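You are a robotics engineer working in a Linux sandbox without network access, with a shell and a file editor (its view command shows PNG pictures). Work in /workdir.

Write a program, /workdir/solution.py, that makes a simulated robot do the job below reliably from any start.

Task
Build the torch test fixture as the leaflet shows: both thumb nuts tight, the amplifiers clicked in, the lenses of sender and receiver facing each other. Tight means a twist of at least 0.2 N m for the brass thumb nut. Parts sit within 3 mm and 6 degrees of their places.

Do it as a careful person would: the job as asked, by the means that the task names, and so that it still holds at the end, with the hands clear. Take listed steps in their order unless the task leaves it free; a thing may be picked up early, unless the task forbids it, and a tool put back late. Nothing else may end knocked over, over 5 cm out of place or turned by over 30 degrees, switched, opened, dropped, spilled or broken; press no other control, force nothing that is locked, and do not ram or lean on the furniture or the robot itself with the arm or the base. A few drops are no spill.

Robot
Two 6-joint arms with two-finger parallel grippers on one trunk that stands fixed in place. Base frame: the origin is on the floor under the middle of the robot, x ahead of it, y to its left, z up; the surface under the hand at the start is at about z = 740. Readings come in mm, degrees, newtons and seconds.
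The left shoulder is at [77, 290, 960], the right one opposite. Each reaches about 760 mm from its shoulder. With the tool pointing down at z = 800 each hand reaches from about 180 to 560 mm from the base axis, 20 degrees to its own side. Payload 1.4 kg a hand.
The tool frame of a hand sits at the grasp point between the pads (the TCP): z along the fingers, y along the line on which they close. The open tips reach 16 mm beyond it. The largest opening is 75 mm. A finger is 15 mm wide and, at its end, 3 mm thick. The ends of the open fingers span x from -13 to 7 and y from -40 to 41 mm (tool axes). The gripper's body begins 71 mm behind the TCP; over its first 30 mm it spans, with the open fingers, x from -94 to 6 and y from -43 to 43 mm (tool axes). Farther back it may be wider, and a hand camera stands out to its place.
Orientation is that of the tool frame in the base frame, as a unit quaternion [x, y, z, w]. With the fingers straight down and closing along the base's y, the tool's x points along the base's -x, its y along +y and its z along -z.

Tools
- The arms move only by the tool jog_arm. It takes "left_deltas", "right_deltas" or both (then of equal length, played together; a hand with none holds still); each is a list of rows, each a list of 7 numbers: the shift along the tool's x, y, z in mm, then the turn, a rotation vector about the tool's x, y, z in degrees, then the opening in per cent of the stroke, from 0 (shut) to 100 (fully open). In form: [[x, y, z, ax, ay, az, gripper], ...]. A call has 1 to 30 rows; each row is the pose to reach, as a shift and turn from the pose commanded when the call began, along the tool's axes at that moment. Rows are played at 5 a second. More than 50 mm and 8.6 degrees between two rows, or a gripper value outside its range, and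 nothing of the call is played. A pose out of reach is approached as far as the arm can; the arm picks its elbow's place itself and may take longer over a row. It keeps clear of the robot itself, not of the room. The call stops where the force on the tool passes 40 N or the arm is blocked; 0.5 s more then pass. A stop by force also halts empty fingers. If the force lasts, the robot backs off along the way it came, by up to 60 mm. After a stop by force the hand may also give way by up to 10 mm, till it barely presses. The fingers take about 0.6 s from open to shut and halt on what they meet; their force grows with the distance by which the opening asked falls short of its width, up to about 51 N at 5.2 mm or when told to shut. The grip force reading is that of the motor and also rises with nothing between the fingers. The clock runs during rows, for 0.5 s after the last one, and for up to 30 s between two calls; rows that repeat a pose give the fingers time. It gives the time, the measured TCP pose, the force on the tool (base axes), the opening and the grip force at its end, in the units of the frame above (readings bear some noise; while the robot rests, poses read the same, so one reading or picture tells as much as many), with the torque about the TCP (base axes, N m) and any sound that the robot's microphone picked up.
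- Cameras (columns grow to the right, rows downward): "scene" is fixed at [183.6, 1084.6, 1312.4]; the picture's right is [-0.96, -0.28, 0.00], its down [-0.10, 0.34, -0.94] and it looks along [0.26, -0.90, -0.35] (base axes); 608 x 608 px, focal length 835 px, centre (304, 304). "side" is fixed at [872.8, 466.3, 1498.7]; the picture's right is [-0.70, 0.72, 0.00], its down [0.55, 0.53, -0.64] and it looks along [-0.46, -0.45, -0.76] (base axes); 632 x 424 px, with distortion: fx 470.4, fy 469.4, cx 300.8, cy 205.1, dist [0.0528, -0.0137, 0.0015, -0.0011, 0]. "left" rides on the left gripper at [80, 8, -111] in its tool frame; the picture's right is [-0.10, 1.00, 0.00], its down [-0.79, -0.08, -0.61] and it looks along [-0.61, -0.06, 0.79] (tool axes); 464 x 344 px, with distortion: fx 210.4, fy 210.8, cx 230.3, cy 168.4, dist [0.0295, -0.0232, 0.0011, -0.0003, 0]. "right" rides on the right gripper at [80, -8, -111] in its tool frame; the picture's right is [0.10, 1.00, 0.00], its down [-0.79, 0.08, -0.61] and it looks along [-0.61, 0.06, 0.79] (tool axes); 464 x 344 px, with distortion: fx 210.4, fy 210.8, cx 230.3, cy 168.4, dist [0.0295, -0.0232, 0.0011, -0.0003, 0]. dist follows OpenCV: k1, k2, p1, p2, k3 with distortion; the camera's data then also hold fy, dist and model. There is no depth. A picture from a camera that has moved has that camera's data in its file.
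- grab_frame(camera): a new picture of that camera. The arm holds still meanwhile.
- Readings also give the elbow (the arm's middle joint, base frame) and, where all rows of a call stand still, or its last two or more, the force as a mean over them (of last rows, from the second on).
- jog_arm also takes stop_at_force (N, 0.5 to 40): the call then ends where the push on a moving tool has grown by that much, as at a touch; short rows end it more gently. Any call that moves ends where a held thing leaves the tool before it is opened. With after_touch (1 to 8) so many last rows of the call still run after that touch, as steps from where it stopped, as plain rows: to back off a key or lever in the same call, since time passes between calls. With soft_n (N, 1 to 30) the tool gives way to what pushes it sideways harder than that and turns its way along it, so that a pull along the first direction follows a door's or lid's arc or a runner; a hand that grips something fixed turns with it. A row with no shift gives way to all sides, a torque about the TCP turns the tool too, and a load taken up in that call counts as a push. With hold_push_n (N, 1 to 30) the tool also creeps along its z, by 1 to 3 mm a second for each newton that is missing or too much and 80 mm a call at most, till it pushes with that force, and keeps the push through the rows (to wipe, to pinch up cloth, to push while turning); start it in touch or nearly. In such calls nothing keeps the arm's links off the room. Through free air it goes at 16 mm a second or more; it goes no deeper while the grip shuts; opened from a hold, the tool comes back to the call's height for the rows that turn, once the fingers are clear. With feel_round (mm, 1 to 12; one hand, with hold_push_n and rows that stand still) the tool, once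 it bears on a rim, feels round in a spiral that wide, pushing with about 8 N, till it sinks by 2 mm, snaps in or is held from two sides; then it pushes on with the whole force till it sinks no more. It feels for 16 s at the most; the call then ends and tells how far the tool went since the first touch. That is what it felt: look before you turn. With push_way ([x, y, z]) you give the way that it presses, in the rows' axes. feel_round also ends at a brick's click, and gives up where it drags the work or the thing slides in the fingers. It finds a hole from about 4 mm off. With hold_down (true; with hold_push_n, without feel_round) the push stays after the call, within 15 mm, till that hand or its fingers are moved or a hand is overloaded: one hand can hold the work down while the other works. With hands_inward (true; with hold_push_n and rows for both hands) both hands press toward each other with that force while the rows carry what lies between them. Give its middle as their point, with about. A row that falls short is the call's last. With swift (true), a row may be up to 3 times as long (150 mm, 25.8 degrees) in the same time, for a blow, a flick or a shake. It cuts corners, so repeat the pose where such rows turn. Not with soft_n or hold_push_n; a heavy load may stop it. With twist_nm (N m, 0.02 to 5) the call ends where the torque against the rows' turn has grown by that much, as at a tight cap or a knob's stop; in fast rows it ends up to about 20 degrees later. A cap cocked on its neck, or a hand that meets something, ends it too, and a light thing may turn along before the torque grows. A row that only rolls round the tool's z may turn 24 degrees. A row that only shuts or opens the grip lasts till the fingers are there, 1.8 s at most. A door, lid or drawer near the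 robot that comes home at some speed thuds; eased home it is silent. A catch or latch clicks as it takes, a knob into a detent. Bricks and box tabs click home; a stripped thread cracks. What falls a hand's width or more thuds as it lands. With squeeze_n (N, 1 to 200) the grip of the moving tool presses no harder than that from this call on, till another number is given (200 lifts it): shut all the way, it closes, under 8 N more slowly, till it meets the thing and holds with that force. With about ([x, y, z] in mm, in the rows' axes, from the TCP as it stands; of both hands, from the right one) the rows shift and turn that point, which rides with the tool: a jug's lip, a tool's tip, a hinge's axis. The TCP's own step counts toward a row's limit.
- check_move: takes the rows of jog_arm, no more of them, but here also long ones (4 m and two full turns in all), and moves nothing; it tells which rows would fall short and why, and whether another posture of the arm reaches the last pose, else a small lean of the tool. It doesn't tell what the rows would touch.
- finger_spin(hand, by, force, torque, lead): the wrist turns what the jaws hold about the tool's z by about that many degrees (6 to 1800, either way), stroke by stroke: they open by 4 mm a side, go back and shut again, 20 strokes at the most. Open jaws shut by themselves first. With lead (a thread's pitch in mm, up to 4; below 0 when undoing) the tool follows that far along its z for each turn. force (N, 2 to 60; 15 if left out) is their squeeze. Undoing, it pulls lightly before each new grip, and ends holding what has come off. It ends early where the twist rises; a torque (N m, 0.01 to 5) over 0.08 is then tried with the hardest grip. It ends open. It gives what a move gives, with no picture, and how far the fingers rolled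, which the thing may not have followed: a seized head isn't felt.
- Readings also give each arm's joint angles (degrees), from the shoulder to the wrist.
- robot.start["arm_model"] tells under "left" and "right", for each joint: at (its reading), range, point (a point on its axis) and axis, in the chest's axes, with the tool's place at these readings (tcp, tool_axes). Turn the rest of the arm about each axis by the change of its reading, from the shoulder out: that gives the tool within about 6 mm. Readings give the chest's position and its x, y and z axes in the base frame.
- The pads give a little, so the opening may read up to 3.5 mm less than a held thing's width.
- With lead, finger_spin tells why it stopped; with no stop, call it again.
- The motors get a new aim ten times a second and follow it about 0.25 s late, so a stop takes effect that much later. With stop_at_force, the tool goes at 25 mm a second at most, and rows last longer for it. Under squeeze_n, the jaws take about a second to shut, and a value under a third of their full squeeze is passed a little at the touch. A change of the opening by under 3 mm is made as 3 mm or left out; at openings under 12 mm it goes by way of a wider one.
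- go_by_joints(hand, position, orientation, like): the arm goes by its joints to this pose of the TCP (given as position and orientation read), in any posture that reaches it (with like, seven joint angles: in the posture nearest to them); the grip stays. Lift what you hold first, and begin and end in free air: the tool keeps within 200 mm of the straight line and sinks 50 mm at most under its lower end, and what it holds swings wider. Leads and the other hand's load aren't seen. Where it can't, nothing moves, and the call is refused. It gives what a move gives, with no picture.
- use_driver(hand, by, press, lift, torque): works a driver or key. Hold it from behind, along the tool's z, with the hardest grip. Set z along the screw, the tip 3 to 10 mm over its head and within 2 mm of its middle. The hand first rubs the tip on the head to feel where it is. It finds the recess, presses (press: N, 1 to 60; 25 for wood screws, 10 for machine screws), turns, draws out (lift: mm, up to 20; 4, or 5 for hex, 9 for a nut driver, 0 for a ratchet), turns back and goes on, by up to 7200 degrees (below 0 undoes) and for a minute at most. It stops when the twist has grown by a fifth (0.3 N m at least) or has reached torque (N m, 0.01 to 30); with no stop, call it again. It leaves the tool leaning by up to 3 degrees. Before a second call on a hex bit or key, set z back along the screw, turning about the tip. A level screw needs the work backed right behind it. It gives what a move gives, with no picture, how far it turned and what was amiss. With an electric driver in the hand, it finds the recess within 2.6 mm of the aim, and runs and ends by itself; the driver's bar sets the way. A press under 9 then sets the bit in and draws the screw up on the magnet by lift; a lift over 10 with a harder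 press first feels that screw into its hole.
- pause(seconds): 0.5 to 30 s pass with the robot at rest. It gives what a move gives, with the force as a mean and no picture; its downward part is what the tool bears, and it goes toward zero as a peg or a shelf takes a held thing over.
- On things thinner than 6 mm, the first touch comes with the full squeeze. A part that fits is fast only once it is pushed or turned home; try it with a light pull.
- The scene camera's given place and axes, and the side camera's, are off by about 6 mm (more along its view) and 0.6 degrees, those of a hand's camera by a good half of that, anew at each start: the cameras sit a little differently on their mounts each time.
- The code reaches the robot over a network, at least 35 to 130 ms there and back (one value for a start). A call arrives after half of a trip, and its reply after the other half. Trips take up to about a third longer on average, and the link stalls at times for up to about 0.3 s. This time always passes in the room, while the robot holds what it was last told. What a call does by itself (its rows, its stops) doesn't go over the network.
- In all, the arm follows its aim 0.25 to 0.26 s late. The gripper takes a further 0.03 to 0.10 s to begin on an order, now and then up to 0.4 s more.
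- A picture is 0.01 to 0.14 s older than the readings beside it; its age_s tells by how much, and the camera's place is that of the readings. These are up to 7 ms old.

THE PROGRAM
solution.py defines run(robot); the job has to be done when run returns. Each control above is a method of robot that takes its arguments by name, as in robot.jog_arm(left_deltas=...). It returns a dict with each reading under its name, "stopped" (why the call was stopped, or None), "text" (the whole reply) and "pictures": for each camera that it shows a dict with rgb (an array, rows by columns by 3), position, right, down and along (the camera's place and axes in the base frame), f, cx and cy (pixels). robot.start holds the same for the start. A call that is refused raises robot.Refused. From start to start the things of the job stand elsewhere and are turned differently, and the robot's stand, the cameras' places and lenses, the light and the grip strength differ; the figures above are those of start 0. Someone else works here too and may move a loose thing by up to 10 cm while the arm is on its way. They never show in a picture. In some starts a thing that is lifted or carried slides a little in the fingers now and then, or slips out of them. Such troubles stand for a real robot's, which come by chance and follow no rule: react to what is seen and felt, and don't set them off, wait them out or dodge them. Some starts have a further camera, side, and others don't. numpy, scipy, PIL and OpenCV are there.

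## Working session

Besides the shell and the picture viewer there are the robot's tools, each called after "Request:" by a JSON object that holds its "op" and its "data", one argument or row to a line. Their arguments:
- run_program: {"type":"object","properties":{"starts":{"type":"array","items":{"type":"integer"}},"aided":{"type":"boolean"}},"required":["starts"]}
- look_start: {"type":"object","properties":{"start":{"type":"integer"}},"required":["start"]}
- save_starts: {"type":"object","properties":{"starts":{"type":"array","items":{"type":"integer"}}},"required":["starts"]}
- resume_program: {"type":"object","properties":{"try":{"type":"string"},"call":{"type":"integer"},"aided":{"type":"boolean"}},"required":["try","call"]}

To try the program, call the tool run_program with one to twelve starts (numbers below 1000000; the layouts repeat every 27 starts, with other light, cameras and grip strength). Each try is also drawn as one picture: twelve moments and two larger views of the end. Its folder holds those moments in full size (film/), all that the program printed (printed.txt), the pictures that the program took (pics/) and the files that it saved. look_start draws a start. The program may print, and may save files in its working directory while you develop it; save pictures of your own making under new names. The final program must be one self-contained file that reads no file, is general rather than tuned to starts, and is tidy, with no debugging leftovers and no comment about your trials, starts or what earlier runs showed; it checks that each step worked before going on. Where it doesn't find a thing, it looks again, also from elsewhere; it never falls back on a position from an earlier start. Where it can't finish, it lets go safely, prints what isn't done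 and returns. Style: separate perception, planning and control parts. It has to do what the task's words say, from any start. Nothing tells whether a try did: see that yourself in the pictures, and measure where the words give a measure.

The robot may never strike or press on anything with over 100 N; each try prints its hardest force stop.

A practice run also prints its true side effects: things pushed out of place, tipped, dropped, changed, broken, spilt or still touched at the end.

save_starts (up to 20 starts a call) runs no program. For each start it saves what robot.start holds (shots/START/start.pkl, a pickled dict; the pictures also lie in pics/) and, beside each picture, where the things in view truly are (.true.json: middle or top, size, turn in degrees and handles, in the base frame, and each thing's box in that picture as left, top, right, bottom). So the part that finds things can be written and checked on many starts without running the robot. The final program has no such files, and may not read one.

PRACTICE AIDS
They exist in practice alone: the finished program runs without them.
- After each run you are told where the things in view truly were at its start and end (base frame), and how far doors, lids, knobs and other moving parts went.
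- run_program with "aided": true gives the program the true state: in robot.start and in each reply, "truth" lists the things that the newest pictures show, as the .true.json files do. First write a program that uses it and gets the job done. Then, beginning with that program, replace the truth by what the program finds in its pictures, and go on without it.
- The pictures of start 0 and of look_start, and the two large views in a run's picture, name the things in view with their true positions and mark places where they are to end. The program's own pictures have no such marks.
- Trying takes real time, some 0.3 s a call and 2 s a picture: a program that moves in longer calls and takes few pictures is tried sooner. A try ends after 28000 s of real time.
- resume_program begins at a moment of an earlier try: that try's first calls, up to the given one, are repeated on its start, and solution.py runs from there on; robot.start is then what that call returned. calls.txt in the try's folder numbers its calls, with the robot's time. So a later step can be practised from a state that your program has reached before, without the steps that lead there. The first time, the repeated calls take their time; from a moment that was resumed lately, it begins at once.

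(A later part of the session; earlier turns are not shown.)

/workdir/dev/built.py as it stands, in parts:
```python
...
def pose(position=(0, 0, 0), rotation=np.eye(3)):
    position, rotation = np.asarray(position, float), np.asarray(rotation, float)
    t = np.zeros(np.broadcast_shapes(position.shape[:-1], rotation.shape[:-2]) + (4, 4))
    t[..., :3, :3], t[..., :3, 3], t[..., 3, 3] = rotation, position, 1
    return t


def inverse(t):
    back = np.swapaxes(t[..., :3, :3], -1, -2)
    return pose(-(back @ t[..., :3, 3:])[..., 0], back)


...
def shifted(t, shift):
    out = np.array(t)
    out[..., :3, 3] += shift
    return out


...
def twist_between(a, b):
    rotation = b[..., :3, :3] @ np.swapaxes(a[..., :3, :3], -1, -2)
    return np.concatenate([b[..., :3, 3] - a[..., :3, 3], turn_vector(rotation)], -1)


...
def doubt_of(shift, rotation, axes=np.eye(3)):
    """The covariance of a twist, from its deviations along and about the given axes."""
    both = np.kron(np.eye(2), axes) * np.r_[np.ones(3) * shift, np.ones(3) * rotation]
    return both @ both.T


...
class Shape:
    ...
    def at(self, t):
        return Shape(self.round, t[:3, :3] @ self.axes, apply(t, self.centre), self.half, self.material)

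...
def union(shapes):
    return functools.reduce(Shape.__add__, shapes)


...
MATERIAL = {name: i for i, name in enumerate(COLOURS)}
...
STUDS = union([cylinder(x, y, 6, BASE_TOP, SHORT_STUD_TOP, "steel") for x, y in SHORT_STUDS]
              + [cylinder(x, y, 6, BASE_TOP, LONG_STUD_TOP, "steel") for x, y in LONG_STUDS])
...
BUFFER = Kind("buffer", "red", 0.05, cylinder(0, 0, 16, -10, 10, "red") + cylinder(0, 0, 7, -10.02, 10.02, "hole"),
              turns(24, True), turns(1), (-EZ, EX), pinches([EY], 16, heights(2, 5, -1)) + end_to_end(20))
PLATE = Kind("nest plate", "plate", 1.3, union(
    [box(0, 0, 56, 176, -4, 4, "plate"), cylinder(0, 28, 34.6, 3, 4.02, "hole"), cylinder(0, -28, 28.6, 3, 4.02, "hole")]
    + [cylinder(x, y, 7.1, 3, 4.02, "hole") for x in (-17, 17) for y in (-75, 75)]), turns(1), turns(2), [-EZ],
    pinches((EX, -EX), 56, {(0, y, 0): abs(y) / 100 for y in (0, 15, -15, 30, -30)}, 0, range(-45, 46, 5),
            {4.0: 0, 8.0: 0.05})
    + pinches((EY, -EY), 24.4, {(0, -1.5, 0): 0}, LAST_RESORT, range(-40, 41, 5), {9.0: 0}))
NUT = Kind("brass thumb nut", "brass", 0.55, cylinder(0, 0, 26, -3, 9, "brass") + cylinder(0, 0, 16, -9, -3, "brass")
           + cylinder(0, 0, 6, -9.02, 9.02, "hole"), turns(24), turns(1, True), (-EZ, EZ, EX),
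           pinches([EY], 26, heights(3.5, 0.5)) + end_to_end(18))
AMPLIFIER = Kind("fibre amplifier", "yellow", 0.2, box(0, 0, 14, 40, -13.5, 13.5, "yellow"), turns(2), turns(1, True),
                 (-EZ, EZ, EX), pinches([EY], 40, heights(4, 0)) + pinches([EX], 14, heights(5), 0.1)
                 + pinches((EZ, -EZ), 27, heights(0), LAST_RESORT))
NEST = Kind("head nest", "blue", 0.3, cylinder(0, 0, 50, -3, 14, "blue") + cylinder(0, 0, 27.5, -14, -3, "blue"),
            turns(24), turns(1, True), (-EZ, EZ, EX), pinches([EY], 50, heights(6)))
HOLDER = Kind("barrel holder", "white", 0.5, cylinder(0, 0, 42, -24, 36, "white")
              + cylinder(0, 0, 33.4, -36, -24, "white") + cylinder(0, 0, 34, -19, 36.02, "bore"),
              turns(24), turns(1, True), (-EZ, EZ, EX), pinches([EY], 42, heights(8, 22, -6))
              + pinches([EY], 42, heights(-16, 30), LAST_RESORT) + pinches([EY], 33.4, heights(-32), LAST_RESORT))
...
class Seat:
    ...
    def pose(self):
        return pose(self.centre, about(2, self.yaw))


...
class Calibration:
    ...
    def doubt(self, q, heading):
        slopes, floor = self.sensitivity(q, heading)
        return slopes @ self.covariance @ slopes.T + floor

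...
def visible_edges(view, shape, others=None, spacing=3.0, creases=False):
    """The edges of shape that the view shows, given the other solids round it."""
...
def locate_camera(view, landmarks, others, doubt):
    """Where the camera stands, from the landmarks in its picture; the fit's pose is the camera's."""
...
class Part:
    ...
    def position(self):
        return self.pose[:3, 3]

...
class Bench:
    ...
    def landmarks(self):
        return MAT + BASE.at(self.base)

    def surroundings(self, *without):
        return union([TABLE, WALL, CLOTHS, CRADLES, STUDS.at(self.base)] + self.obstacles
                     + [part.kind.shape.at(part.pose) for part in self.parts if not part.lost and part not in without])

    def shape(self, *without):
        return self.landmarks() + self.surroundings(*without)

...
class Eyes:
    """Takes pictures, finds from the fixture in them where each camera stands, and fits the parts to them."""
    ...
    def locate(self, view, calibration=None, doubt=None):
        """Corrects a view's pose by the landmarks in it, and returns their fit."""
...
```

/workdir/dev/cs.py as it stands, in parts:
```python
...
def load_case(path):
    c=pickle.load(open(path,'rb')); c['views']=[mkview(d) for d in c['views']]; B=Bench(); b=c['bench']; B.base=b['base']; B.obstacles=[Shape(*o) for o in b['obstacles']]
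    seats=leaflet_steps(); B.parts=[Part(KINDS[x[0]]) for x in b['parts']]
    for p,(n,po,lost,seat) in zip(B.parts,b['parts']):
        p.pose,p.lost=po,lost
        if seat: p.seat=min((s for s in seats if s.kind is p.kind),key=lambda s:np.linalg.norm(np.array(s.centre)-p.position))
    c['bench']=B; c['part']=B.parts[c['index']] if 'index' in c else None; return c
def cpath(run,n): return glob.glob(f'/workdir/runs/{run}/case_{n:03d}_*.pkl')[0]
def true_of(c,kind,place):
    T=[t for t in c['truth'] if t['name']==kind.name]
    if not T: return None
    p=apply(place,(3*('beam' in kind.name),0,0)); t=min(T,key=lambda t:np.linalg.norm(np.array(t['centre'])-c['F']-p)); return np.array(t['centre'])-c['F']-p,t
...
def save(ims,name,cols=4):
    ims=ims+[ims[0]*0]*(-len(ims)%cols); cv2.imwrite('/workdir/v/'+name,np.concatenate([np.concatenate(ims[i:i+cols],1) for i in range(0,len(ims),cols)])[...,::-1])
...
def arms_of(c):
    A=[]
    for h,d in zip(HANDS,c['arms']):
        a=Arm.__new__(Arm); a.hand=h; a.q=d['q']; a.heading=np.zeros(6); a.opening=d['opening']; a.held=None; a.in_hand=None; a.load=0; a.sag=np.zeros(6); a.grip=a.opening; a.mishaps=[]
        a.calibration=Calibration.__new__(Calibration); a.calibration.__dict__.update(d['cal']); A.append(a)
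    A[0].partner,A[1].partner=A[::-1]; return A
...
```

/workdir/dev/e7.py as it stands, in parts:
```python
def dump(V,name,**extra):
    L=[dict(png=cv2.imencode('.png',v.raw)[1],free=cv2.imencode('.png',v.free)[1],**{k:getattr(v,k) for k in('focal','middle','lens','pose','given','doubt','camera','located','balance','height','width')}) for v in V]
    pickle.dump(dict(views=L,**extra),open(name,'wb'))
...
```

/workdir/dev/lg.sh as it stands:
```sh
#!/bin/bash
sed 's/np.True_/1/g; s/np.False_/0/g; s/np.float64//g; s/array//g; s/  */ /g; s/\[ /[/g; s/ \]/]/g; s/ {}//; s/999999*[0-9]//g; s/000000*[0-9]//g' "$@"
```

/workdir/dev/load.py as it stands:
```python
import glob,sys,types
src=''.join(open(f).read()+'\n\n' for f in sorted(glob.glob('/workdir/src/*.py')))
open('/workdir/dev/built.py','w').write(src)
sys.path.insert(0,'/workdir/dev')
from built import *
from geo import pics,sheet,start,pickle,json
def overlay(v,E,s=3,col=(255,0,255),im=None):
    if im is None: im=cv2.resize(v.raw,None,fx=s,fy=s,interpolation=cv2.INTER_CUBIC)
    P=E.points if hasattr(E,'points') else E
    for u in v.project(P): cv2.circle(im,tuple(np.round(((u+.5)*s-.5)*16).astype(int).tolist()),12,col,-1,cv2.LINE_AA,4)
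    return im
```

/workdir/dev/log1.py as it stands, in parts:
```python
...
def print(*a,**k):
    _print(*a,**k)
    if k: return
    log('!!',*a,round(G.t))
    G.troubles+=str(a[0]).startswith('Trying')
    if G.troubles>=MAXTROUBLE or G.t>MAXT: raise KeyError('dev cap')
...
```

View /workdir/v/t1.png

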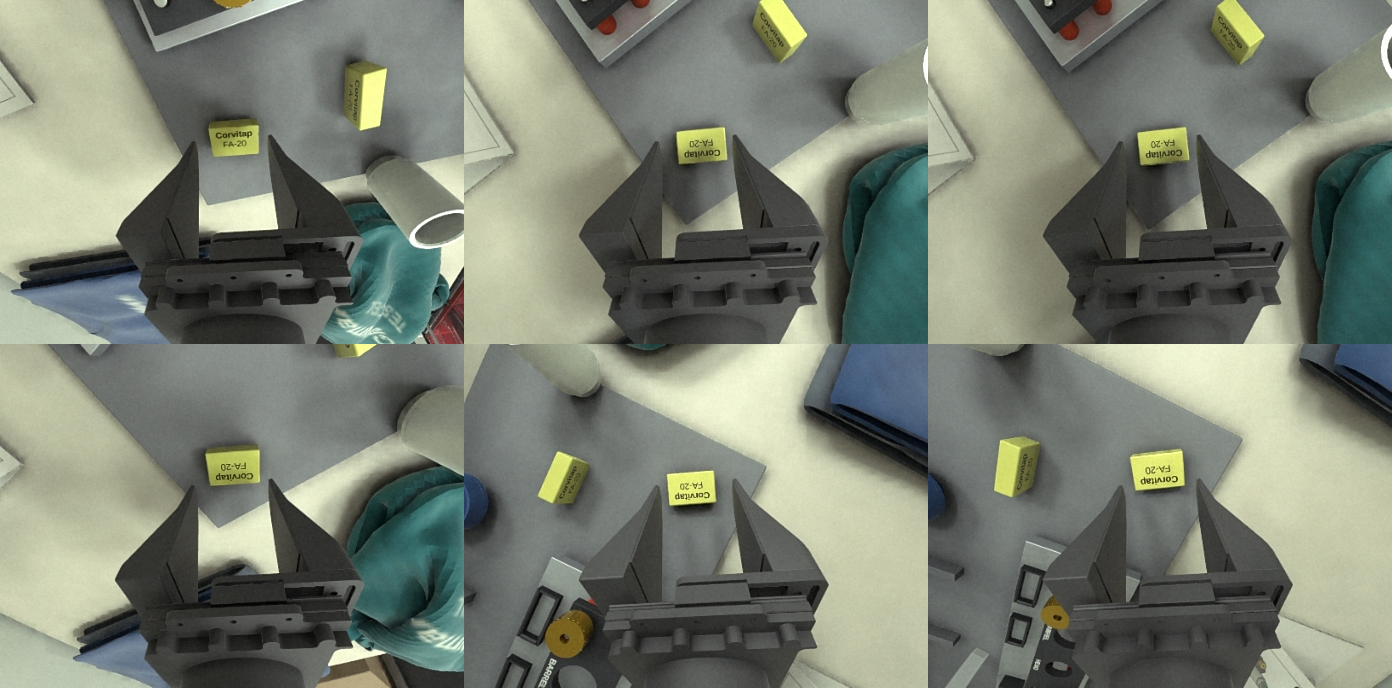

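View /workdir/v/t2.png

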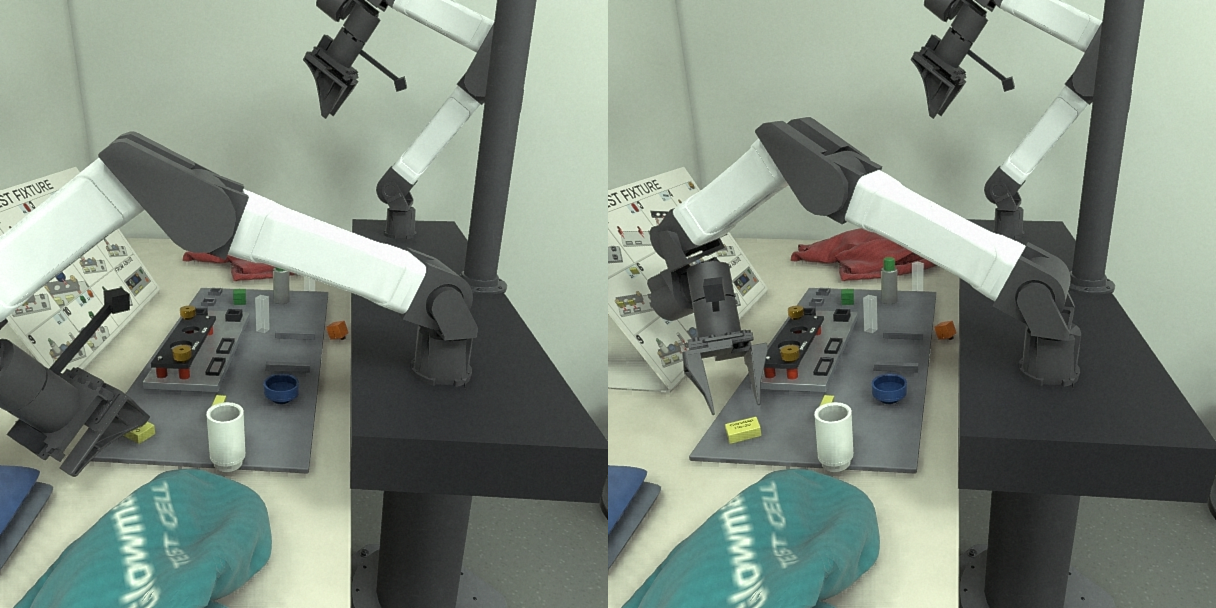

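```bash
cd /workdir; dev/lg.sh runs/027_start143/log.txt | cut -c1-190 | grep -n -B7 -A3 -E '!!|STOP' | grep -v -E 'sight#.* (gaug|post)|find|FIND|recover|== (gaug|post)' | head -150
```

```text
126- SEATED nut [0.2 0.2 2.2] 0 TRUE[0.0 0.0 2.0] t0/0 y167
127- strokes (left 195 tilt 10)
128- at grasp [-0.6 -0.8 0.5] [0.2 0.1 0.2] n 4
129- stroke 196 0 e0 ([-0.0 0.6 -2.3] 3) mz -0.11 op 25 z 800.64 881
130- stroke 196 0 e0 ([-0.5 -1.8 -3.9] 4) mz -0.1 op 24.8 z 800.09 902
131- stroke 196 0 e0 ([-0.4 -2.7 -2.1] 2) mz -0.13 op 24.9 z 799.55 920
132- stroke 196 0 e0 ([-0.8 0.3 -2.5] 4) mz -0.1 op 24.6 z 799 942
133: STOP stopped in row 9 (left hand): the torque grew by the amount asked; the commanded pose is now the measured one 954.6 call 495
134- stroke 52 1 e0 ([-1.6 -1.8 -0.2] 2) mz -0.39 op 24.4 z 799 956
135: STOP stopped in row 3 (left hand): the torque grew by the amount asked; the commanded pose is now the measured one 963.5 call 501
136- stroke 3 1 e0 ([-1.9 1.7 -0.2] 3) mz -0.37 op 24.8 z 799 965
137- sight#42 nut Lss b 1.39 sh 0.75 lead 56 moved [0.3 0.2 0.3] 0 TRUE[-0.5 -0.4 -0.3] t0/0 y69
138- SEATED nut [0.3 0.2 0.0] 0 TRUE[0.0 0.0 0.0] t0/0 y69
139-== nut [33.0 -35.0] t 968 call 508 | wall 1204 cpu 86 rob 948 pic 81/124
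140- sight#43 nut Rss b 1.39 sh 0.63 lead 85 moved [0.2 0.1 0.0] 0 TRUE[-0.1 -0.0 -0.1] t0/0 y-147
141- pick right [-85.9 36.0 757] cost 2.36 tilt 25 w 26 
142- at grasp [-1.0 -0.7 -1.1] [-0.3 0.3 -0.1] n 3
143- held#44 1 [0.5 -0.0 -0.7 0.0 1.0 -0.0] TRUE[0.4 0.0 -0.6] t0/1 y-147
144- holding 24.3 None
145: STOP stopped in row 11 (right hand): the held thing left the tool; the commanded pose is now the measured one 996 call 524
146- glide stopped in row 11 (right hand) right from [45.9 45.5 85.4 24.0 10.9 27.2] to [29.7 51.7 63.1 36.1 -0.7 1.6] at [29.4 50.8 60.6 39.5 -1.9 -1.5] travel carry
147:!! Trying again: stopped in row 11 (right hand): the held thing left the tool; the commanded pose is now the measured one 996
149-== nut [33.0 -35.0] t 1000 call 527 | wall 1231 cpu 88 rob 971 pic 84/128
--
174- stroke 121 0 e0 ([0.7 0.8 1.5] 2) mz -0.13 op 24.8 z 802.31 1199
175- stroke 121 0 e0 ([-0.8 -0.1 2.1] 1) mz -0.15 op 25.4 z 801.97 1212
176- stroke 121 0 e0 ([-0.7 0.2 -0.1] 1) mz -0.12 op 25.2 z 801.63 1225
177- stroke 121 0 e0 ([-1.6 -1.1 0.9] 1) mz -0.16 op 24.9 z 801.3 1238
178- sight#50 nut Rss b 0.94 sh 0.28 lead 26 moved [0.6 0.3 0.7] 0 TRUE[-0.8 -0.1 -1.0] t0/0 y42
179- SEATED nut [0.5 0.1 2.3] 0 TRUE[0.0 0.0 2.0] t0/0 y42
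180- strokes (right 120 tilt 35)
181:!! Trying again: the fingers do not get down to the part 1258
183-== nut [33.0 -35.0] t 1260 call 652 | wall 1580 cpu 94 rob 1299 pic 99/153
184- strokes (right 105 tilt 35)
--
188- stroke 106 0 e0 ([1.8 2.1 0.1] 2) mz -0.12 op 24.8 z 800.41 1309
189- stroke 107 0 e0 ([0.2 -2.7 1.4] 1) mz -0.15 op 24.6 z 800.11 1322
190- stroke 107 0 e0 ([1.3 -2.2 1.5] 1) mz -0.13 op 24.7 z 799.82 1334
191- stroke 107 0 e0 ([2.0 1.7 1.0] 2) mz -0.09 op 24.6 z 799.52 1351
192- stroke 107 0 e0 ([0.2 -2.2 1.4] 1) mz -0.13 op 24.6 z 799.23 1364
193- stroke 106 0 e0 ([-0.4 0.2 -2.1] 2) mz -0.13 op 24.7 z 799 1381
194- stroke 107 0 e0 ([0.5 -2.1 2.1] 1) mz -0.12 op 24.9 z 799 1395
195: STOP stopped in row 18 (right hand): the torque grew by the amount asked; the commanded pose is now the measured one 1408.3 call 705
196- stroke 108 1 e0 ([-0.2 0.7 1.0] 2) mz 0 op 24.6 z 799 1410
197: STOP stopped in row 3 (right hand): the torque grew by the amount asked; the commanded pose is now the measured one 1419 call 711
198- stroke 4 1 e0 ([0.7 1.0 0.2] 3) mz -0.44 op 24.7 z 799 1420
199- sight#51 nut Rss b 1.16 sh 0.46 lead 36 moved [-0.3 -1.0 0.8] 0 TRUE[-0.2 1.0 -0.8] t0/0 y-173
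200- SEATED nut [0.1 -0.6 0.0] 0 TRUE[0.0 0.0 0.0] t0/0 y-173
--
291- peck 0 trim [-4.7 3.5 0.0] 3 down 791.78 end [-3.2 3.1 0.4 -0.1 -1.7 -0.6] sag [-0.4 0.0 0.1]
292- held#83 1 [-0.1 0.0 -0.2 -0.1 -0.4 0.1] TRUE[-0.3 -0.6 -1.4] t2/1 y-132
293- peck 0 trim [-3.0 1.0 0.1] 3 down 791.78 end [-6.2 2.7 -29.7 -0.6 -0.4 0.1] sag [-0.8 0.0 0.1]
294- peck 0 trim [-4.3 2.1 -0.2] 3 down 797.97 end [-12.9 5.9 -0.4 0.2 0.2 -0.5] sag [-0.6 0.1 0.1]
295- held#84 1 [-0.2 -0.1 0.2 0.2 0.0 -0.1] TRUE[0.3 -0.2 -1.2] t2/1 y-87
296- carried True to [-110 0.0 762] tilt 30 over 11.23
297- sight#85 nest Lss b 1.24 sh 0.61 lead 76 moved [0.9 -1.2 0.0] 0 TRUE[-0.9 1.8 -0.0] t0/0 y-88
298:!! Trying again: the head nest does not go in 1998
300-== nest [16.0 12.0] t 2001 call 1063 | wall 2547 cpu 136 rob 2158 pic 163/253
301- sight#86 nest Lss b 1.22 sh 0.59 lead 99 moved [-0.2 0.2 0.0] 0 TRUE[-0.7 1.6 -0.1] t0/0 y-88
--
339:!! Trying again: the setting gauge is nowhere to be seen 2326
341- sight none
342- sight#103 hold R b 0.61 sh 0.58 lead 24 moved [0.2 0.4 -0.4] 0 TRUE[-0.1 -0.9 0.4] t0/0 y-101
--
358:!! Trying again: the setting gauge is nowhere to be seen 2535
360- sight none
361- sight#116 hold R b 0.68 sh 0.62 lead 24 moved [0.2 0.5 -0.3] 0 TRUE[-0.1 -0.9 0.3] t0/0 y-101
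--
380:!! Trying again: the setting gauge is nowhere to be seen 2761
382- sight none
383- sight#132 hold R b 0.7 sh 0.67 lead 33 moved [0.9 -0.1 0.1] 0 TRUE[-0.7 -0.2 -0.1] t0/0 y-101
--
396:!! Trying again: the setting gauge is nowhere to be seen 2964
398- sight none
399- sight#142 hold R b 0.64 sh 0.6 lead 24 moved [0.6 0.2 -0.0] 0 TRUE[-0.4 -0.4 0.0] t0/0 y-101
--
421:!! Trying again: the setting gauge is nowhere to be seen 3223
423- sight none
424- sight#161 hold R b 0.57 sh 0.53 lead 20 moved [1.2 -0.1 -0.2] 0 TRUE[-1.3 -0.1 0.2] t0/0 y-101
--
443:!! Trying again: the setting gauge is nowhere to be seen 3466
445- sight none
446- sight#177 hold R b 0.59 sh 0.55 lead 23 moved [0.6 -0.2 0.4] 0 TRUE[-0.7 0.1 -0.4] t0/0 y-99
--
462:!! Trying again: the setting gauge is nowhere to be seen 3685
464- sight none
465- sight#190 hold R b 0.68 sh 0.62 lead 28 moved [-0.3 0.9 -0.3] 0 TRUE[0.3 -0.9 0.3] t0/0 y-100
--
484:!! Trying again: the setting gauge is nowhere to be seen 3925
486- sight none
487- sight#206 hold R b 0.63 sh 0.6 lead 27 moved [0.0 0.7 -0.2] 0 TRUE[-0.6 -1.0 0.2] t0/0 y-100
--
521:!! Trying again: the acrylic post looks different each time 4141
--
540:!! Trying again: the acrylic post looks different each time 4288
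541-CAP
542-END 4287.7 calls 2363 | wall 4133 cpu 287 rob 3363 pic 364/626
```

```bash
cd /workdir; dev/lg.sh runs/027_start143/log.txt | cut -c1-190 | sed -n '/== nest/,/== hold/p'; dev/lg.sh runs/027_start154/log.txt | cut -c1-190 | sed -n '/== plat/,/== nut/p'
```

```text
== nest [16.0 12.0] t 1733 call 917 | wall 2258 cpu 132 rob 1889 pic 147/228
 sight#77 nest Lss b 1.27 sh 0.65 lead 99 moved [0.1 -0.6 -0.2] 1 TRUE[0.2 -0.2 -1.2] t0/2 y-90
 pick left [-150 143 763] cost 2.65 tilt 28 w 50 
 at grasp [-0.3 0.9 0.2] [0.2 0.3 0.1] n 4
 held#78 1 [-0.1 -0.2 -0.0 0.4 -1.2 -0.2] TRUE[0.5 0.1 -1.1] t0/1 y-90
 holding 49 None
 held#79 1 [-0.3 -0.1 -0.4 0.1 -1.2 -0.1] TRUE[0.3 0.3 -1.4] t2/2 y-134
 carried True to [16.5 12.2 792] tilt 30 over 14.36
 peck 1 trim [-1.9 1.4 -0.2] 3 down 789.93 end [-0.4 -0.3 5.2 -0.5 -1.0 -0.6] sag [-0.3 0.1 0.0]
 sink 0 [-0.2 -0.0 5.9 -0.6 -1.3 -0.9] of 11.5 n 2
 peck 1 trim [0.2 -0.0 0.2] 2 down 788.63 end [-0.4 -0.1 4.8 -0.5 -1.2 -0.2] sag [-0.0 0.1 -0.0]
 sink 0 [0.2 0.4 5.9 -0.7 -1.5 -0.0] of 11.5 n 2
 held#80 1 [-0.1 -0.0 1.2 -0.2 1.0 0.1] TRUE[-0.1 0.6 -0.5] t0/1 y-133
 peck 0 trim [-4.1 1.7 -0.1] 3 down 790.95 end [-10.4 3.5 0.6 -1.4 -0.7 -0.5] sag [-0.7 0.1 -0.0]
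 peck 0 trim [-2.2 2.7 -0.2] 3 down 790.37 end [-3.6 3.3 0.8 -0.0 -1.1 -0.8] sag [-0.8 0.1 0.1]
 held#81 1 [-0.0 0.2 -0.5 -0.2 -0.6 0.1] TRUE[0.0 0.2 -0.9] t1/1 y-132
 peck 0 trim [-4.7 3.2 0.2] 3 down 791.06 end [-8.9 4.0 0.3 -0.7 -0.0 -0.2] sag [-0.9 0.1 0.1]
 peck 0 trim [-3.9 1.6 0.1] 3 down 791.84 end [-9.8 2.9 0.3 -0.2 -0.1 -0.1] sag [-1.1 0.1 -0.0]
 held#82 1 [0.4 -0.2 -0.0 -0.0 0.6 0.0] TRUE[-0.0 0.1 -1.2] t4/4 y-133
 peck 0 trim [-2.4 1.1 -0.3] 3 down 792.27 end [-7.0 4.7 0.4 -0.6 -0.3 -0.7] sag [-0.6 0.1 0.1]
 peck 0 trim [-4.7 3.5 0.0] 3 down 791.78 end [-3.2 3.1 0.4 -0.1 -1.7 -0.6] sag [-0.4 0.0 0.1]
 held#83 1 [-0.1 0.0 -0.2 -0.1 -0.4 0.1] TRUE[-0.3 -0.6 -1.4] t2/1 y-132
 peck 0 trim [-3.0 1.0 0.1] 3 down 791.78 end [-6.2 2.7 -29.7 -0.6 -0.4 0.1] sag [-0.8 0.0 0.1]
 peck 0 trim [-4.3 2.1 -0.2] 3 down 797.97 end [-12.9 5.9 -0.4 0.2 0.2 -0.5] sag [-0.6 0.1 0.1]
 held#84 1 [-0.2 -0.1 0.2 0.2 0.0 -0.1] TRUE[0.3 -0.2 -1.2] t2/1 y-87
 carried True to [-110 0.0 762] tilt 30 over 11.23
 sight#85 nest Lss b 1.24 sh 0.61 lead 76 moved [0.9 -1.2 0.0] 0 TRUE[-0.9 1.8 -0.0] t0/0 y-88
!! Trying again: the head nest does not go in 1998
 recover 1998.5
== nest [16.0 12.0] t 2001 call 1063 | wall 2547 cpu 136 rob 2158 pic 163/253
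 sight#86 nest Lss b 1.22 sh 0.59 lead 99 moved [-0.2 0.2 0.0] 0 TRUE[-0.7 1.6 -0.1] t0/0 y-88
 pick left [-109 -0.6 762] cost 2.7 tilt 20 w 50 
 at grasp [0.2 -0.9 1.1] [-0.3 -0.5 -0.3] n 4
 held#87 1 [0.8 -0.2 -1.4 -0.1 1.8 0.1] TRUE[0.1 -0.0 -0.7] t0/2 y-88
 holding 48.7 None
 held#88 1 [-0.5 -0.0 0.4 0.1 -0.5 -0.0] TRUE[-0.5 -0.3 -1.2] t3/2 y-73
 carried True to [16.5 12.2 792] tilt 22 over 11.22
 peck 1 trim [1.5 -1.0 -0.0] 3 down 796.13 end [0.2 -1.4 4.4 -0.4 -0.5 -0.4] sag [0.1 0.1 0.0]
 sink 1 [-0.1 -1.7 12.3 -0.7 -0.8 -0.5] of 11.5 n 1
 sight#89 nest Lss b 1.26 sh 0.67 lead 66 moved [-0.2 0.3 1.0] 0 TRUE[-0.3 -0.5 -1.5] t0/0 y-73
 SEATED nest [-0.1 0.2 0.0] 0 TRUE[0.0 0.0 -0.5] t0/0 y-73
== hold [16.0 68.0] t 2044 call 1094 | wall 2591 cpu 138 rob 2194 pic 169/263
== plat [16.0 40.0] t 452 call 258 | wall 649 cpu 70 rob 428 pic 60/78
 sight#30 plat Rss b 1.1 sh 0.72 lead 99 moved [-0.1 0.2 0.4] 0 TRUE[0.1 -0.2 -0.3] t0/0 y-90
 pick right [-150 0.2 764] cost 2.97 tilt 40 w 56 
 at grasp [0.0 0.9 1.7] [-0.0 0.1 0.2] n 3
 held#31 1 [-0.5 0.2 -0.4 -0.2 -0.2 -0.0] TRUE[-0.5 0.3 -0.1] t1/1 y-90
 holding 55.5 None
 held#32 1 [-0.1 0.1 -0.2 -0.2 -0.3 0.0] TRUE[-1.1 -3.7 -0.0] t1/0 y-90
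 carried True to [16.0 40.0 786] tilt 40 over 5.01
 peck 0 trim [-3.4 -0.7 0.1] 3 down 810.32 end [-3.7 -2.0 1.3 0.1 1.3 -0.5] sag [-0.5 -0.1 0.0]
 peck 0 trim [-0.6 -0.5 0.1] 3 down 812.27 end [-3.3 -2.5 -6.1 0.3 1.6 -0.2] sag [-0.1 -0.2 0.0]
 held#33 1 [5.1 -0.0 5.7 0.2 -0.5 0.5] TRUE[0.0 -4.8 0.2] t3/3 y-91
 peck 0 trim [1.3 0.2 -0.1] 3 down 804.7 end [2.2 1.4 1.9 -0.1 1.3 -0.4] sag [1.0 -0.2 -0.1]
 peck 0 trim [3.4 2.2 -0.1] 3 down 804.7 end [2.1 1.7 -2.2 0.7 -1.4 -0.1] sag [-0.1 -0.2 -0.1]
 held#34 1 [-0.1 0.1 0.2 0.1 -0.3 -0.2] TRUE[-0.4 -4.4 -0.1] t2/2 y-90
 peck 1 trim [-0.8 0.2 -0.2] 3 down 803.88 end [-1.2 -0.4 2.6 -0.7 0.5 -0.4] sag [0.3 -0.2 0.0]
 sink 0 [-0.5 -1.3 5.0 -3.2 0.9 -0.5] of 23 n 2
 peck 1 trim [-0.1 1.0 0.2] 3 down 803.78 end [-0.4 0.6 3.1 -0.2 -0.8 -0.0] sag [-0.0 -0.1 0.0]
 sink 0 [0.4 -1.0 6.0 -3.5 -0.2 0.2] of 23 n 3
 held#35 1 [-0.3 -0.0 -1.0 -0.0 4.2 0.0] TRUE[-0.0 -4.1 -0.6] t0/0 y-91
 peck 0 trim [-2.0 -0.8 -0.2] 3 down 799.51 end [-4.9 -1.8 -6.2 -0.6 0.4 -0.2] sag [0.6 -0.3 0.1]
 peck 0 trim [2.7 -0.2 -0.2] 3 down 804.75 end [2.9 -1.0 2.0 0.4 -1.5 -0.3] sag [1.3 0.4 0.1]
 held#36 1 [-0.1 0.1 0.1 -0.2 0.2 0.0] TRUE[-0.0 -3.6 -0.4] t4/4 y-91
 peck 0 trim [1.4 1.0 0.1] 3 down 806.23 end [3.8 2.5 1.9 0.2 -1.4 0.0] sag [0.1 -0.3 0.1]
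 peck 0 trim [0.6 0.6 -0.1] 3 down 805.95 end [0.2 -2.2 1.7 0.2 0.9 -0.1] sag [0.0 -0.3 0.1]
!! Trying again: there is no room to put the nest plate down 699
 recover 698.7
== plat [16.0 40.0] t 700 call 396 | wall 965 cpu 74 rob 729 pic 72/97
 held#37 1 [0.1 -0.1 -0.3 0.1 -0.4 0.1] TRUE[-0.1 -3.8 -0.7] t0/0 y-90
 carried True to [16.0 40.0 786] tilt 43 over 7.69
 peck 0 trim [-0.0 -0.0 0.0] 2 down 804.67 end [-1.0 0.2 1.7 -0.4 1.6 -0.1] sag [0.2 -0.3 0.1]
 peck 0 trim [-0.2 -0.2 0.0] 2 down 805.01 end [-1.2 -0.1 1.9 0.0 -0.7 -0.1] sag [0.5 -0.3 0.1]
 held#38 1 [-0.0 0.0 -0.0 0.0 0.3 -0.0] TRUE[-0.3 -2.9 -0.6] t1/2 y-91
 peck 0 trim [0.3 0.1 0.1] 0 down 805.12 end [2.1 0.4 1.6 0.3 -1.2 -0.1] sag [0.5 -0.3 0.1]
 peck 0 trim [0.0 0.2 0.0] 0 down 804.93 end [1.0 1.4 1.8 0.3 -1.3 -0.0] sag [0.5 -0.3 0.1]
 held#39 1 [0.0 0.0 0.1 -0.1 0.2 -0.0] TRUE[-0.5 -3.6 -0.0] t2/2 y-91
 peck 0 trim [0.3 0.2 0.1] 0 down 805.34 end [2.7 0.3 1.6 -0.1 -0.7 0.2] sag [0.5 -0.3 0.1]
 peck 0 trim [1.3 -1.3 -0.1] 3 down 804.67 end [-0.8 -1.6 1.5 -0.4 1.2 -0.2] sag [0.6 -0.0 -0.0]
 held#40 1 [-0.0 -0.1 -0.0 0.1 0.2 0.1] TRUE[0.2 -3.9 -0.8] t1/1 y-91
 peck 0 trim [1.8 1.1 0.0] 3 down 804.74 end [3.8 0.9 1.7 0.1 -0.8 -0.3] sag [1.0 -0.1 -0.0]
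 peck 0 trim [0.6 -1.0 -0.1] 3 down 804.62 end [0.9 -1.1 1.5 0.2 0.0 -0.3] sag [1.1 -0.1 -0.0]
 held#41 1 [-0.0 0.1 -0.1 -0.1 -0.1 -0.0] TRUE[-0.5 -3.8 -0.9] t2/2 y-90
 peck 0 trim [1.5 0.5 0.1] 3 down 805.69 end [2.2 1.6 1.3 -0.3 0.6 -0.2] sag [0.7 -0.4 -0.0]
 peck 0 trim [1.9 -2.0 -0.1] 3 down 805.69 end [1.6 -2.1 -0.1 0.6 -0.5 -0.1] sag [1.3 0.7 -0.0]
!! Trying again: there is no room to put the nest plate down 884
 recover 883.7
== plat [16.0 40.0] t 886 call 508 | wall 1231 cpu 77 rob 979 pic 83/112
 held#42 1 [0.0 -0.1 -0.2 0.1 -0.2 -0.0] TRUE[-0.3 -3.5 -0.9] t1/1 y-90
 carried True to [16.0 40.0 786] tilt 42 over 4.87
 peck 0 trim [1.7 1.2 -0.1] 3 down 805.08 end [1.0 1.2 1.6 0.1 0.6 -0.1] sag [0.9 0.0 -0.0]
 peck 0 trim [0.3 0.4 -0.1] 1 down 807.52 end [4.0 1.1 1.3 0.3 -0.9 -0.4] sag [0.9 0.0 0.0]
 held#43 1 [-0.1 0.1 0.2 -0.0 0.1 0.0] TRUE[-0.3 -4.0 -0.7] t2/2 y-90
 peck 0 trim [1.8 0.8 -0.1] 3 down 804.8 end [2.3 0.6 1.7 -0.4 0.7 -0.3] sag [0.4 -0.3 0.1]
 peck 0 trim [-0.3 0.3 0.1] 0 down 810.73 end [1.8 2.1 1.4 -0.2 0.5 -0.0] sag [0.4 -0.3 0.1]
 held#44 1 [0.3 -0.2 -0.8 -0.1 0.3 -0.2] TRUE[-0.7 -2.7 -1.1] t1/1 y-91
 peck 1 trim [3.4 0.7 -0.2] 3 down 796 end [1.3 0.3 17.4 -0.2 -0.5 -0.3] sag [1.5 -0.4 0.1]
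 sink 1 [0.6 0.4 24.7 -0.1 -0.5 -0.2] of 23 n 1
 sight#45 plat Rss b 1.11 sh 0.69 lead 65 moved [-0.2 -0.1 0.4] 0 TRUE[-0.8 -0.9 -0.4] t0/0 y-90
 SEATED plat [-0.1 -0.1 0.0] 0 TRUE[-1.0 -1.0 0.0] t0/0 y-90
== nut [-1.0 115] t 985 call 571 | wall 1364 cpu 80 rob 1102 pic 91/124
```

```bash
cd /workdir/dev && export OMP_NUM_THREADS=1; grep -n "def overlay" -A12 load.py; cat > t1.py <<'EOF'
from cs import *
ims=[]
for n in (32,37):
    c=load_case(cpath('027_start154',n)); v=c['views'][0]; p=c['part']; B=c['bench']
    tool=v.pose@inverse(c['mount']); P=tool@c['result']; print(n,c['F'],c['arms'][1]['q'],[w.camera for w in c['views']],np.sqrt(np.diag(v.doubt)),P[:3,3],true_of(c,p.kind,P)[0])
    p.pose=P
    im=overlay(v,visible_edges(v,B.landmarks(),B.surroundings()),2); im=overlay(v,visible_edges(v,p.kind.shape.at(P),B.shape(p)),2,(0,255,255),im); ims.append(im)
    f=locate_camera(v,B.landmarks(),B.surroundings(),doubt_of(5,1)); print(f.share,f.seen,twist_between(v.pose,f.pose),np.sqrt(np.diag(np.linalg.inv(f.information))))
save(ims,'t1.png',2)
EOF
python3 t1.py
```

```text
7:def overlay(v,E,s=3,col=(255,0,255),im=None):
8-    if im is None: im=cv2.resize(v.raw,None,fx=s,fy=s,interpolation=cv2.INTER_CUBIC)
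9-    P=E.points if hasattr(E,'points') else E
10-    for u in v.project(P): cv2.circle(im,tuple(np.round(((u+.5)*s-.5)*16).astype(int).tolist()),12,col,-1,cv2.LINE_AA,4)
11-    return im
32 [560. -90.   0.] [ 18.2  67.1  39.7  56.3 -38.4 -67.3] ['right', 'scene', 'side'] [0.2 0.5 0.2 0.1 0.1 0.1] [ 14.1  41.7 814. ] [-1.1 -3.7 -0. ]
0.6551848998554285 91.72588597976 [-0.4  0.4 -0.1  0.  -0.2  0.1] [0.4 0.6 0.3 0.1 0.2 0.2]
37 [560. -90.   0.] [ 17.2  65.6  41.7  55.7 -41.8 -67.6] ['right', 'scene', 'side'] [0.2 0.4 0.2 0.1 0.1 0.1] [ 13.1  38.8 816.7] [-0.1 -3.8 -0.7]
0.6576163670713171 93.38152412412703 [-0.1  0.2 -0.   0.  -0.1  0. ] [0.4 0.6 0.3 0.1 0.2 0.2]
```

View /workdir/v/t1.png

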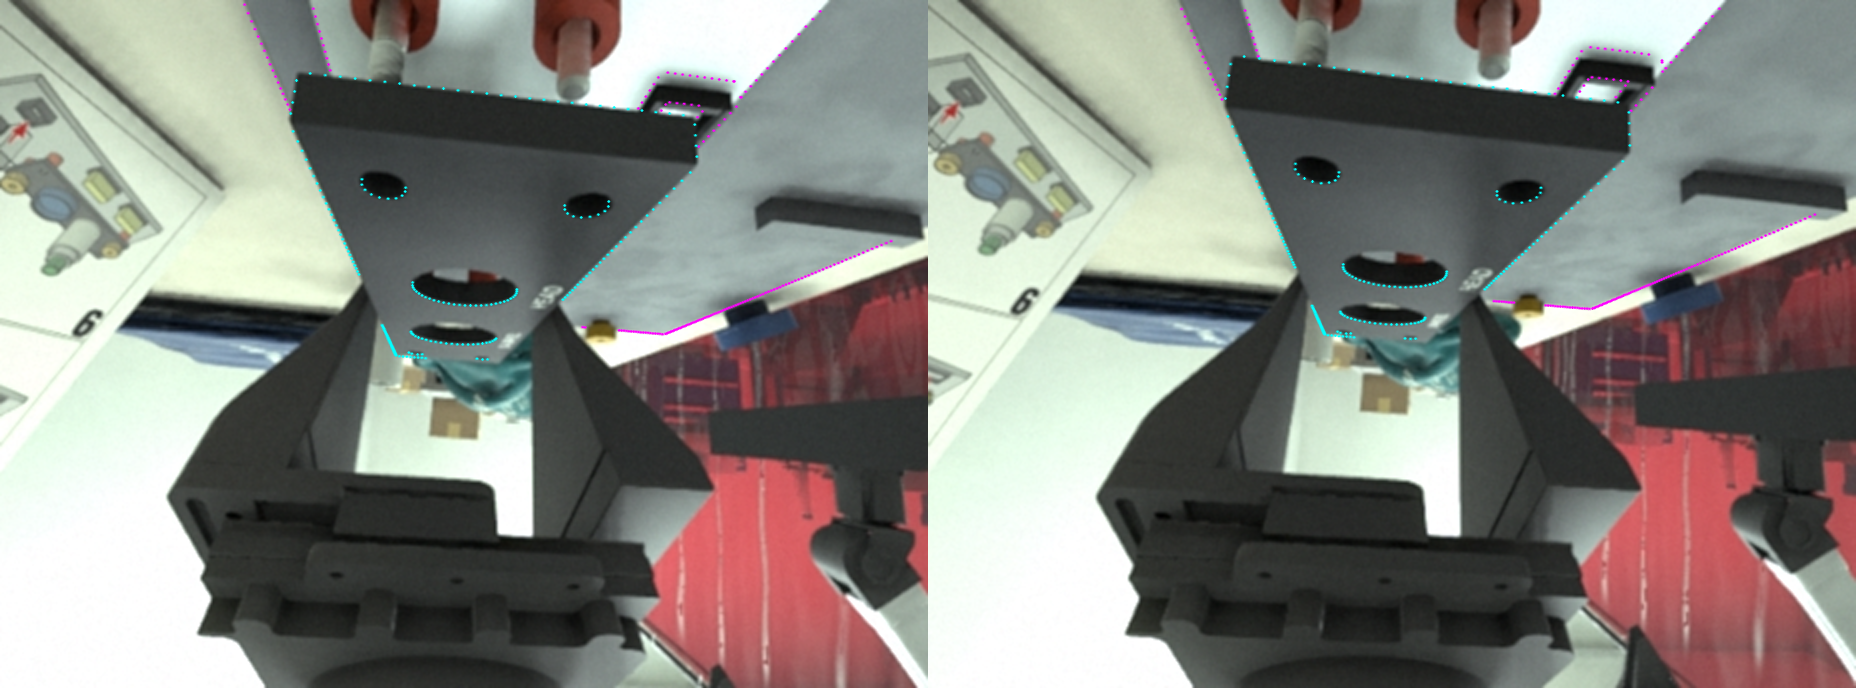

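```bash
cd /workdir/dev && export OMP_NUM_THREADS=1; cat > lm.py <<'EOF'
from cs import *
import types,sys
def work(f):
    c=load_case(f); v=c['views'][0]; p=c['part']; B=c['bench']
    if c['result'] is None or not any(q.seat for q in B.parts) or not c['truth']: return None
    arm=arms_of(c)[v.camera=='right']; cal=arm.calibration; cal.drift=cal.drift*0; out=[]; v0=v.pose
    if np.linalg.norm(p.position[:2])>140 or p.position[0]<-60: return None
    seated=lambda ks:[q for q in B.parts if q.seat and q.kind in ks]
    for studs,ks in ((0,()),(1,()),(0,(BUFFER,)),(1,(BUFFER,)),(1,(BUFFER,PLATE,NUT,AMPLIFIER,NEST)),(0,(BUFFER,PLATE,NUT,AMPLIFIER,NEST)),(1,(BUFFER,PLATE,NUT,AMPLIFIER,NEST,HOLDER))):
        S=seated(ks); L=union([B.landmarks()]+[STUDS.at(B.base)]*studs+[q.kind.shape.at(q.pose) for q in S]); O=B.surroundings(*S)
        if studs: O=O[~((O.material==MATERIAL['steel'])&(O.half[:,0]<4))]
        E=types.SimpleNamespace(bench=types.SimpleNamespace(landmarks=lambda:L,surroundings=lambda:O))
        fit=Eyes.locate(E,v,cal); P=v.pose@inverse(c['mount'])@c['result']; out.append(np.r_[true_of(c,p.kind,P)[0],fit.share,fit.seen])
    return f.split('start')[1],np.array(out)
if __name__=='__main__':
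    import multiprocessing as mp
    fs=glob.glob('/workdir/runs/027*/case_*_held_*.pkl')+glob.glob('/workdir/runs/020*/case_*_held_*.pkl')
    R=[r for r in mp.Pool(2).map(work,fs,4) if r]; pickle.dump(R,open('lm.pkl','wb')); print(len(R))
    np.set_printoptions(precision=2)
    for k in ('buff','plat','nut','ampl','nest','hold','gaug','post','rece','send'):
        A=np.array([a for f,a in R if k in f]); e=np.linalg.norm(A[...,:2],axis=-1); print(k,len(A),'med',np.median(e,0),'p90',np.percentile(e,90,axis=0),'share',np.median(A[...,3],0)[[0,4]],'seen',np.median(A[...,4],0)[[0,4]].round())
    for f,a in R:
        if f.startswith('154') and 'plat' in f: print(f,np.linalg.norm(a[:,:2],axis=1))
EOF
time python3 lm.py
```

```text
323
buff 61 med [0.59 0.63 0.57 0.6  0.6  0.57 0.6 ] p90 [1.11 1.12 1.18 1.27 1.27 1.18 1.27] share [0.89 0.78] seen [333. 374.]
plat 31 med [0.95 0.87 0.87 0.88 0.88 0.87 0.88] p90 [3.94 3.86 3.91 3.81 3.81 3.91 3.81] share [0.75 0.73] seen [161. 163.]
nut 38 med [0.68 0.69 0.7  0.7  0.7  0.71 0.7 ] p90 [1.43 1.37 1.39 1.37 1.23 1.2  1.23] share [0.85 0.79] seen [284. 367.]
ampl 57 med [0.73 0.73 0.74 0.74 0.7  0.71 0.7 ] p90 [1.09 1.1  1.11 1.11 1.09 1.08 1.09] share [0.84 0.74] seen [272. 350.]
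nest 23 med [0.56 0.57 0.54 0.57 0.58 0.57 0.58] p90 [0.82 0.89 0.79 0.83 0.8  0.81 0.8 ] share [0.82 0.72] seen [195. 322.]
hold 19 med [0.54 0.57 0.58 0.55 0.82 0.82 0.82] p90 [1.16 1.11 1.24 1.2  1.35 1.35 1.35] share [0.84 0.71] seen [204. 329.]
gaug 44 med [0.81 0.86 0.82 0.89 0.81 0.79 0.79] p90 [1.51 1.52 1.52 1.54 1.53 1.53 1.37] share [0.88 0.79] seen [101. 165.]
post 27 med [0.57 0.58 0.55 0.56 0.57 0.56 0.55] p90 [0.96 0.95 1.02 1.02 0.94 0.95 1.  ] share [0.86 0.7 ] seen [182. 263.]
rece 13 med [0.67 0.7  0.74 0.7  0.75 0.74 0.73] p90 [1.06 1.04 1.05 1.05 1.1  1.09 1.06] share [0.88 0.7 ] seen [120. 192.]
send 10 med [0.93 0.93 0.93 0.93 0.93 0.93 0.9 ] p90 [1.82 1.82 1.82 1.82 1.81 1.82 1.76] share [0.88 0.75] seen [225. 309.]
154/case_044_held_plat.pkl [2.81 2.67 2.76 2.63 2.63 2.76 2.63]
154/case_034_held_plat.pkl [4.18 4.44 4.23 4.45 4.45 4.23 4.45]
154/case_038_held_plat.pkl [3.01 3.09 3.01 2.94 2.94 3.01 2.94]
154/case_043_held_plat.pkl [3.94 3.82 3.91 3.81 3.81 3.91 3.81]
154/case_033_held_plat.pkl [4.16 4.5  4.12 4.33 4.33 4.12 4.33]
154/case_036_held_plat.pkl [3.51 3.22 3.49 3.13 3.13 3.49 3.13]
154/case_037_held_plat.pkl [3.79 3.86 3.71 3.78 3.78 3.71 3.78]
154/case_032_held_plat.pkl [3.93 3.8  3.48 3.16 3.16 3.48 3.16]
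154/case_041_held_plat.pkl [3.81 3.38 3.74 3.36 3.36 3.74 3.36]
154/case_039_held_plat.pkl [3.72 3.65 3.7  3.64 3.64 3.7  3.64]
154/case_040_held_plat.pkl [3.8  3.76 3.91 3.81 3.81 3.91 3.81]
154/case_035_held_plat.pkl [3.99 4.07 4.04 4.06 4.06 4.04 4.06]
154/case_042_held_plat.pkl [3.65 3.7  2.92 2.71 2.71 2.92 2.71]
real	1m30.681s
user	2m49.258s
sys	0m2.983s
```

```bash
cd /workdir/dev && export OMP_NUM_THREADS=1; cat > t1.py <<'EOF'
from cs import *
ims=[]; np.set_printoptions(precision=2)
for n in (32,37,43):
    c=load_case(cpath('027_start154',n)); v=c['views'][0]; p=c['part']; B=c['bench']; v0=v.pose
    arm=arms_of(c)[1]; cal=arm.calibration; print(n,'drift',cal.drift,'doubt',np.sqrt(np.diag(cal.doubt(*v.posture))),v.posture[1]); 
    if n==32: print(cal.values.reshape(5,6))
    for ks in((),(BUFFER,)):
      S=[q for q in B.parts if q.seat and q.kind in ks]; L=union([B.landmarks()]+[STUDS]*len(ks)+[q.kind.shape.at(q.pose) for q in S]); 
      for dy in (0,-2,-4):
        v.pose=shifted(v0,(0,dy,0)); p.pose=v.pose@inverse(c['mount'])@c['result']; O=B.surroundings(*S)
        if ks: O=O[~((O.material==MATERIAL['steel'])&(O.half[:,0]<4))]
        f=locate_camera(v,L,O,doubt_of(1.5,.4)); P=f.pose@inverse(c['mount'])@c['result']; print(len(ks),dy,round(f.seen),f.expected,true_of(c,p.kind,P)[0],twist_between(v0,f.pose))
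    v.pose=f.pose; ims.append(overlay(v,visible_edges(v,L,O),2))
save(ims[:2],'t1.png',2)
EOF
python3 t1.py
```

```text
32 drift [-0.43  0.88  0.01 -0.09 -0.05  0.09] doubt [0.81 1.31 0.87 0.15 0.2  0.18] [-1.  1. -1.  1. -1. -1.]
[[ 0.76 -1.56  1.29  0.96  0.86  1.09]
 [ 0.    0.11  0.06  0.03  0.36  0.  ]
 [-0.04  0.   -0.    0.    0.   -0.01]
 [ 6.04 -3.73 -5.56  0.01 -0.88 -0.22]
 [-2.45  0.66 -2.95  0.24  0.01  0.04]]
0 0 95 138 [-0.74 -4.16  0.04] [-0.35  0.45 -0.09  0.02 -0.14  0.05]
0 -2 82 136 [-0.78 -1.38  0.21] [-0.62 -2.38 -0.36  0.07 -0.14 -0.08]
0 -4 92 134 [-0.79 -0.91  0.02] [-0.71 -2.89 -0.29  0.12 -0.16 -0.13]
1 0 112 198 [-0.78 -0.53 -0.03] [-1.07 -3.34 -0.43  0.2  -0.17 -0.27]
1 -2 116 201 [-0.79 -0.45 -0.08] [-1.07 -3.44 -0.41  0.21 -0.18 -0.27]
1 -4 115 199 [-0.8  -0.16 -0.22] [-1.01 -3.74 -0.35  0.24 -0.19 -0.25]
37 drift [ 0.   -0.03  0.2  -0.03 -0.18 -0.01] doubt [0.74 1.23 0.83 0.14 0.19 0.17] [-1.  1. -1.  1. -1. -1.]
0 0 94 137 [ 0.03 -4.   -0.69] [-0.12  0.2   0.01 -0.   -0.04  0.  ]
0 -2 93 138 [ 0.08 -1.28 -0.7 ] [-0.49 -2.6  -0.19  0.08 -0.09 -0.11]
0 -4 96 136 [ 0.05 -1.06 -0.78] [-0.56 -2.84 -0.17  0.11 -0.08 -0.15]
1 0 110 184 [-0.23 -0.44 -0.63] [-0.65 -3.5  -0.38  0.13  0.02 -0.33]
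1 -2 111 183 [-0.22 -0.34 -0.67] [-0.64 -3.6  -0.35  0.13  0.02 -0.33]
1 -4 114 183 [-0.21 -0.25 -0.75] [-0.62 -3.7  -0.29  0.14  0.   -0.31]
43 drift [-0.18 -0.57  0.19 -0.05 -0.1  -0.11] doubt [0.71 1.18 0.79 0.14 0.19 0.17] [-1. -1.  1.  1. -1.  1.]
0 0 162 209 [-0.3  -3.94 -0.74] [-0.04 -0.12 -0.05  0.04 -0.02 -0.  ]
0 -2 155 205 [-0.22 -1.37 -0.69] [-0.13 -2.74 -0.26  0.11 -0.04  0.01]
0 -4 156 204 [-0.21 -1.02 -0.7 ] [-0.14 -3.1  -0.28  0.12 -0.04  0.  ]
1 0 171 227 [-0.51 -3.62 -0.79] [ 0.17 -0.43  0.04  0.02  0.05 -0.02]
1 -2 161 232 [ 0.09 -0.78 -0.56] [-0.59 -3.43 -0.7   0.24 -0.13 -0.03]
1 -4 166 232 [ 0.1  -0.6  -0.62] [-0.63 -3.62 -0.66  0.25 -0.14 -0.04]
```

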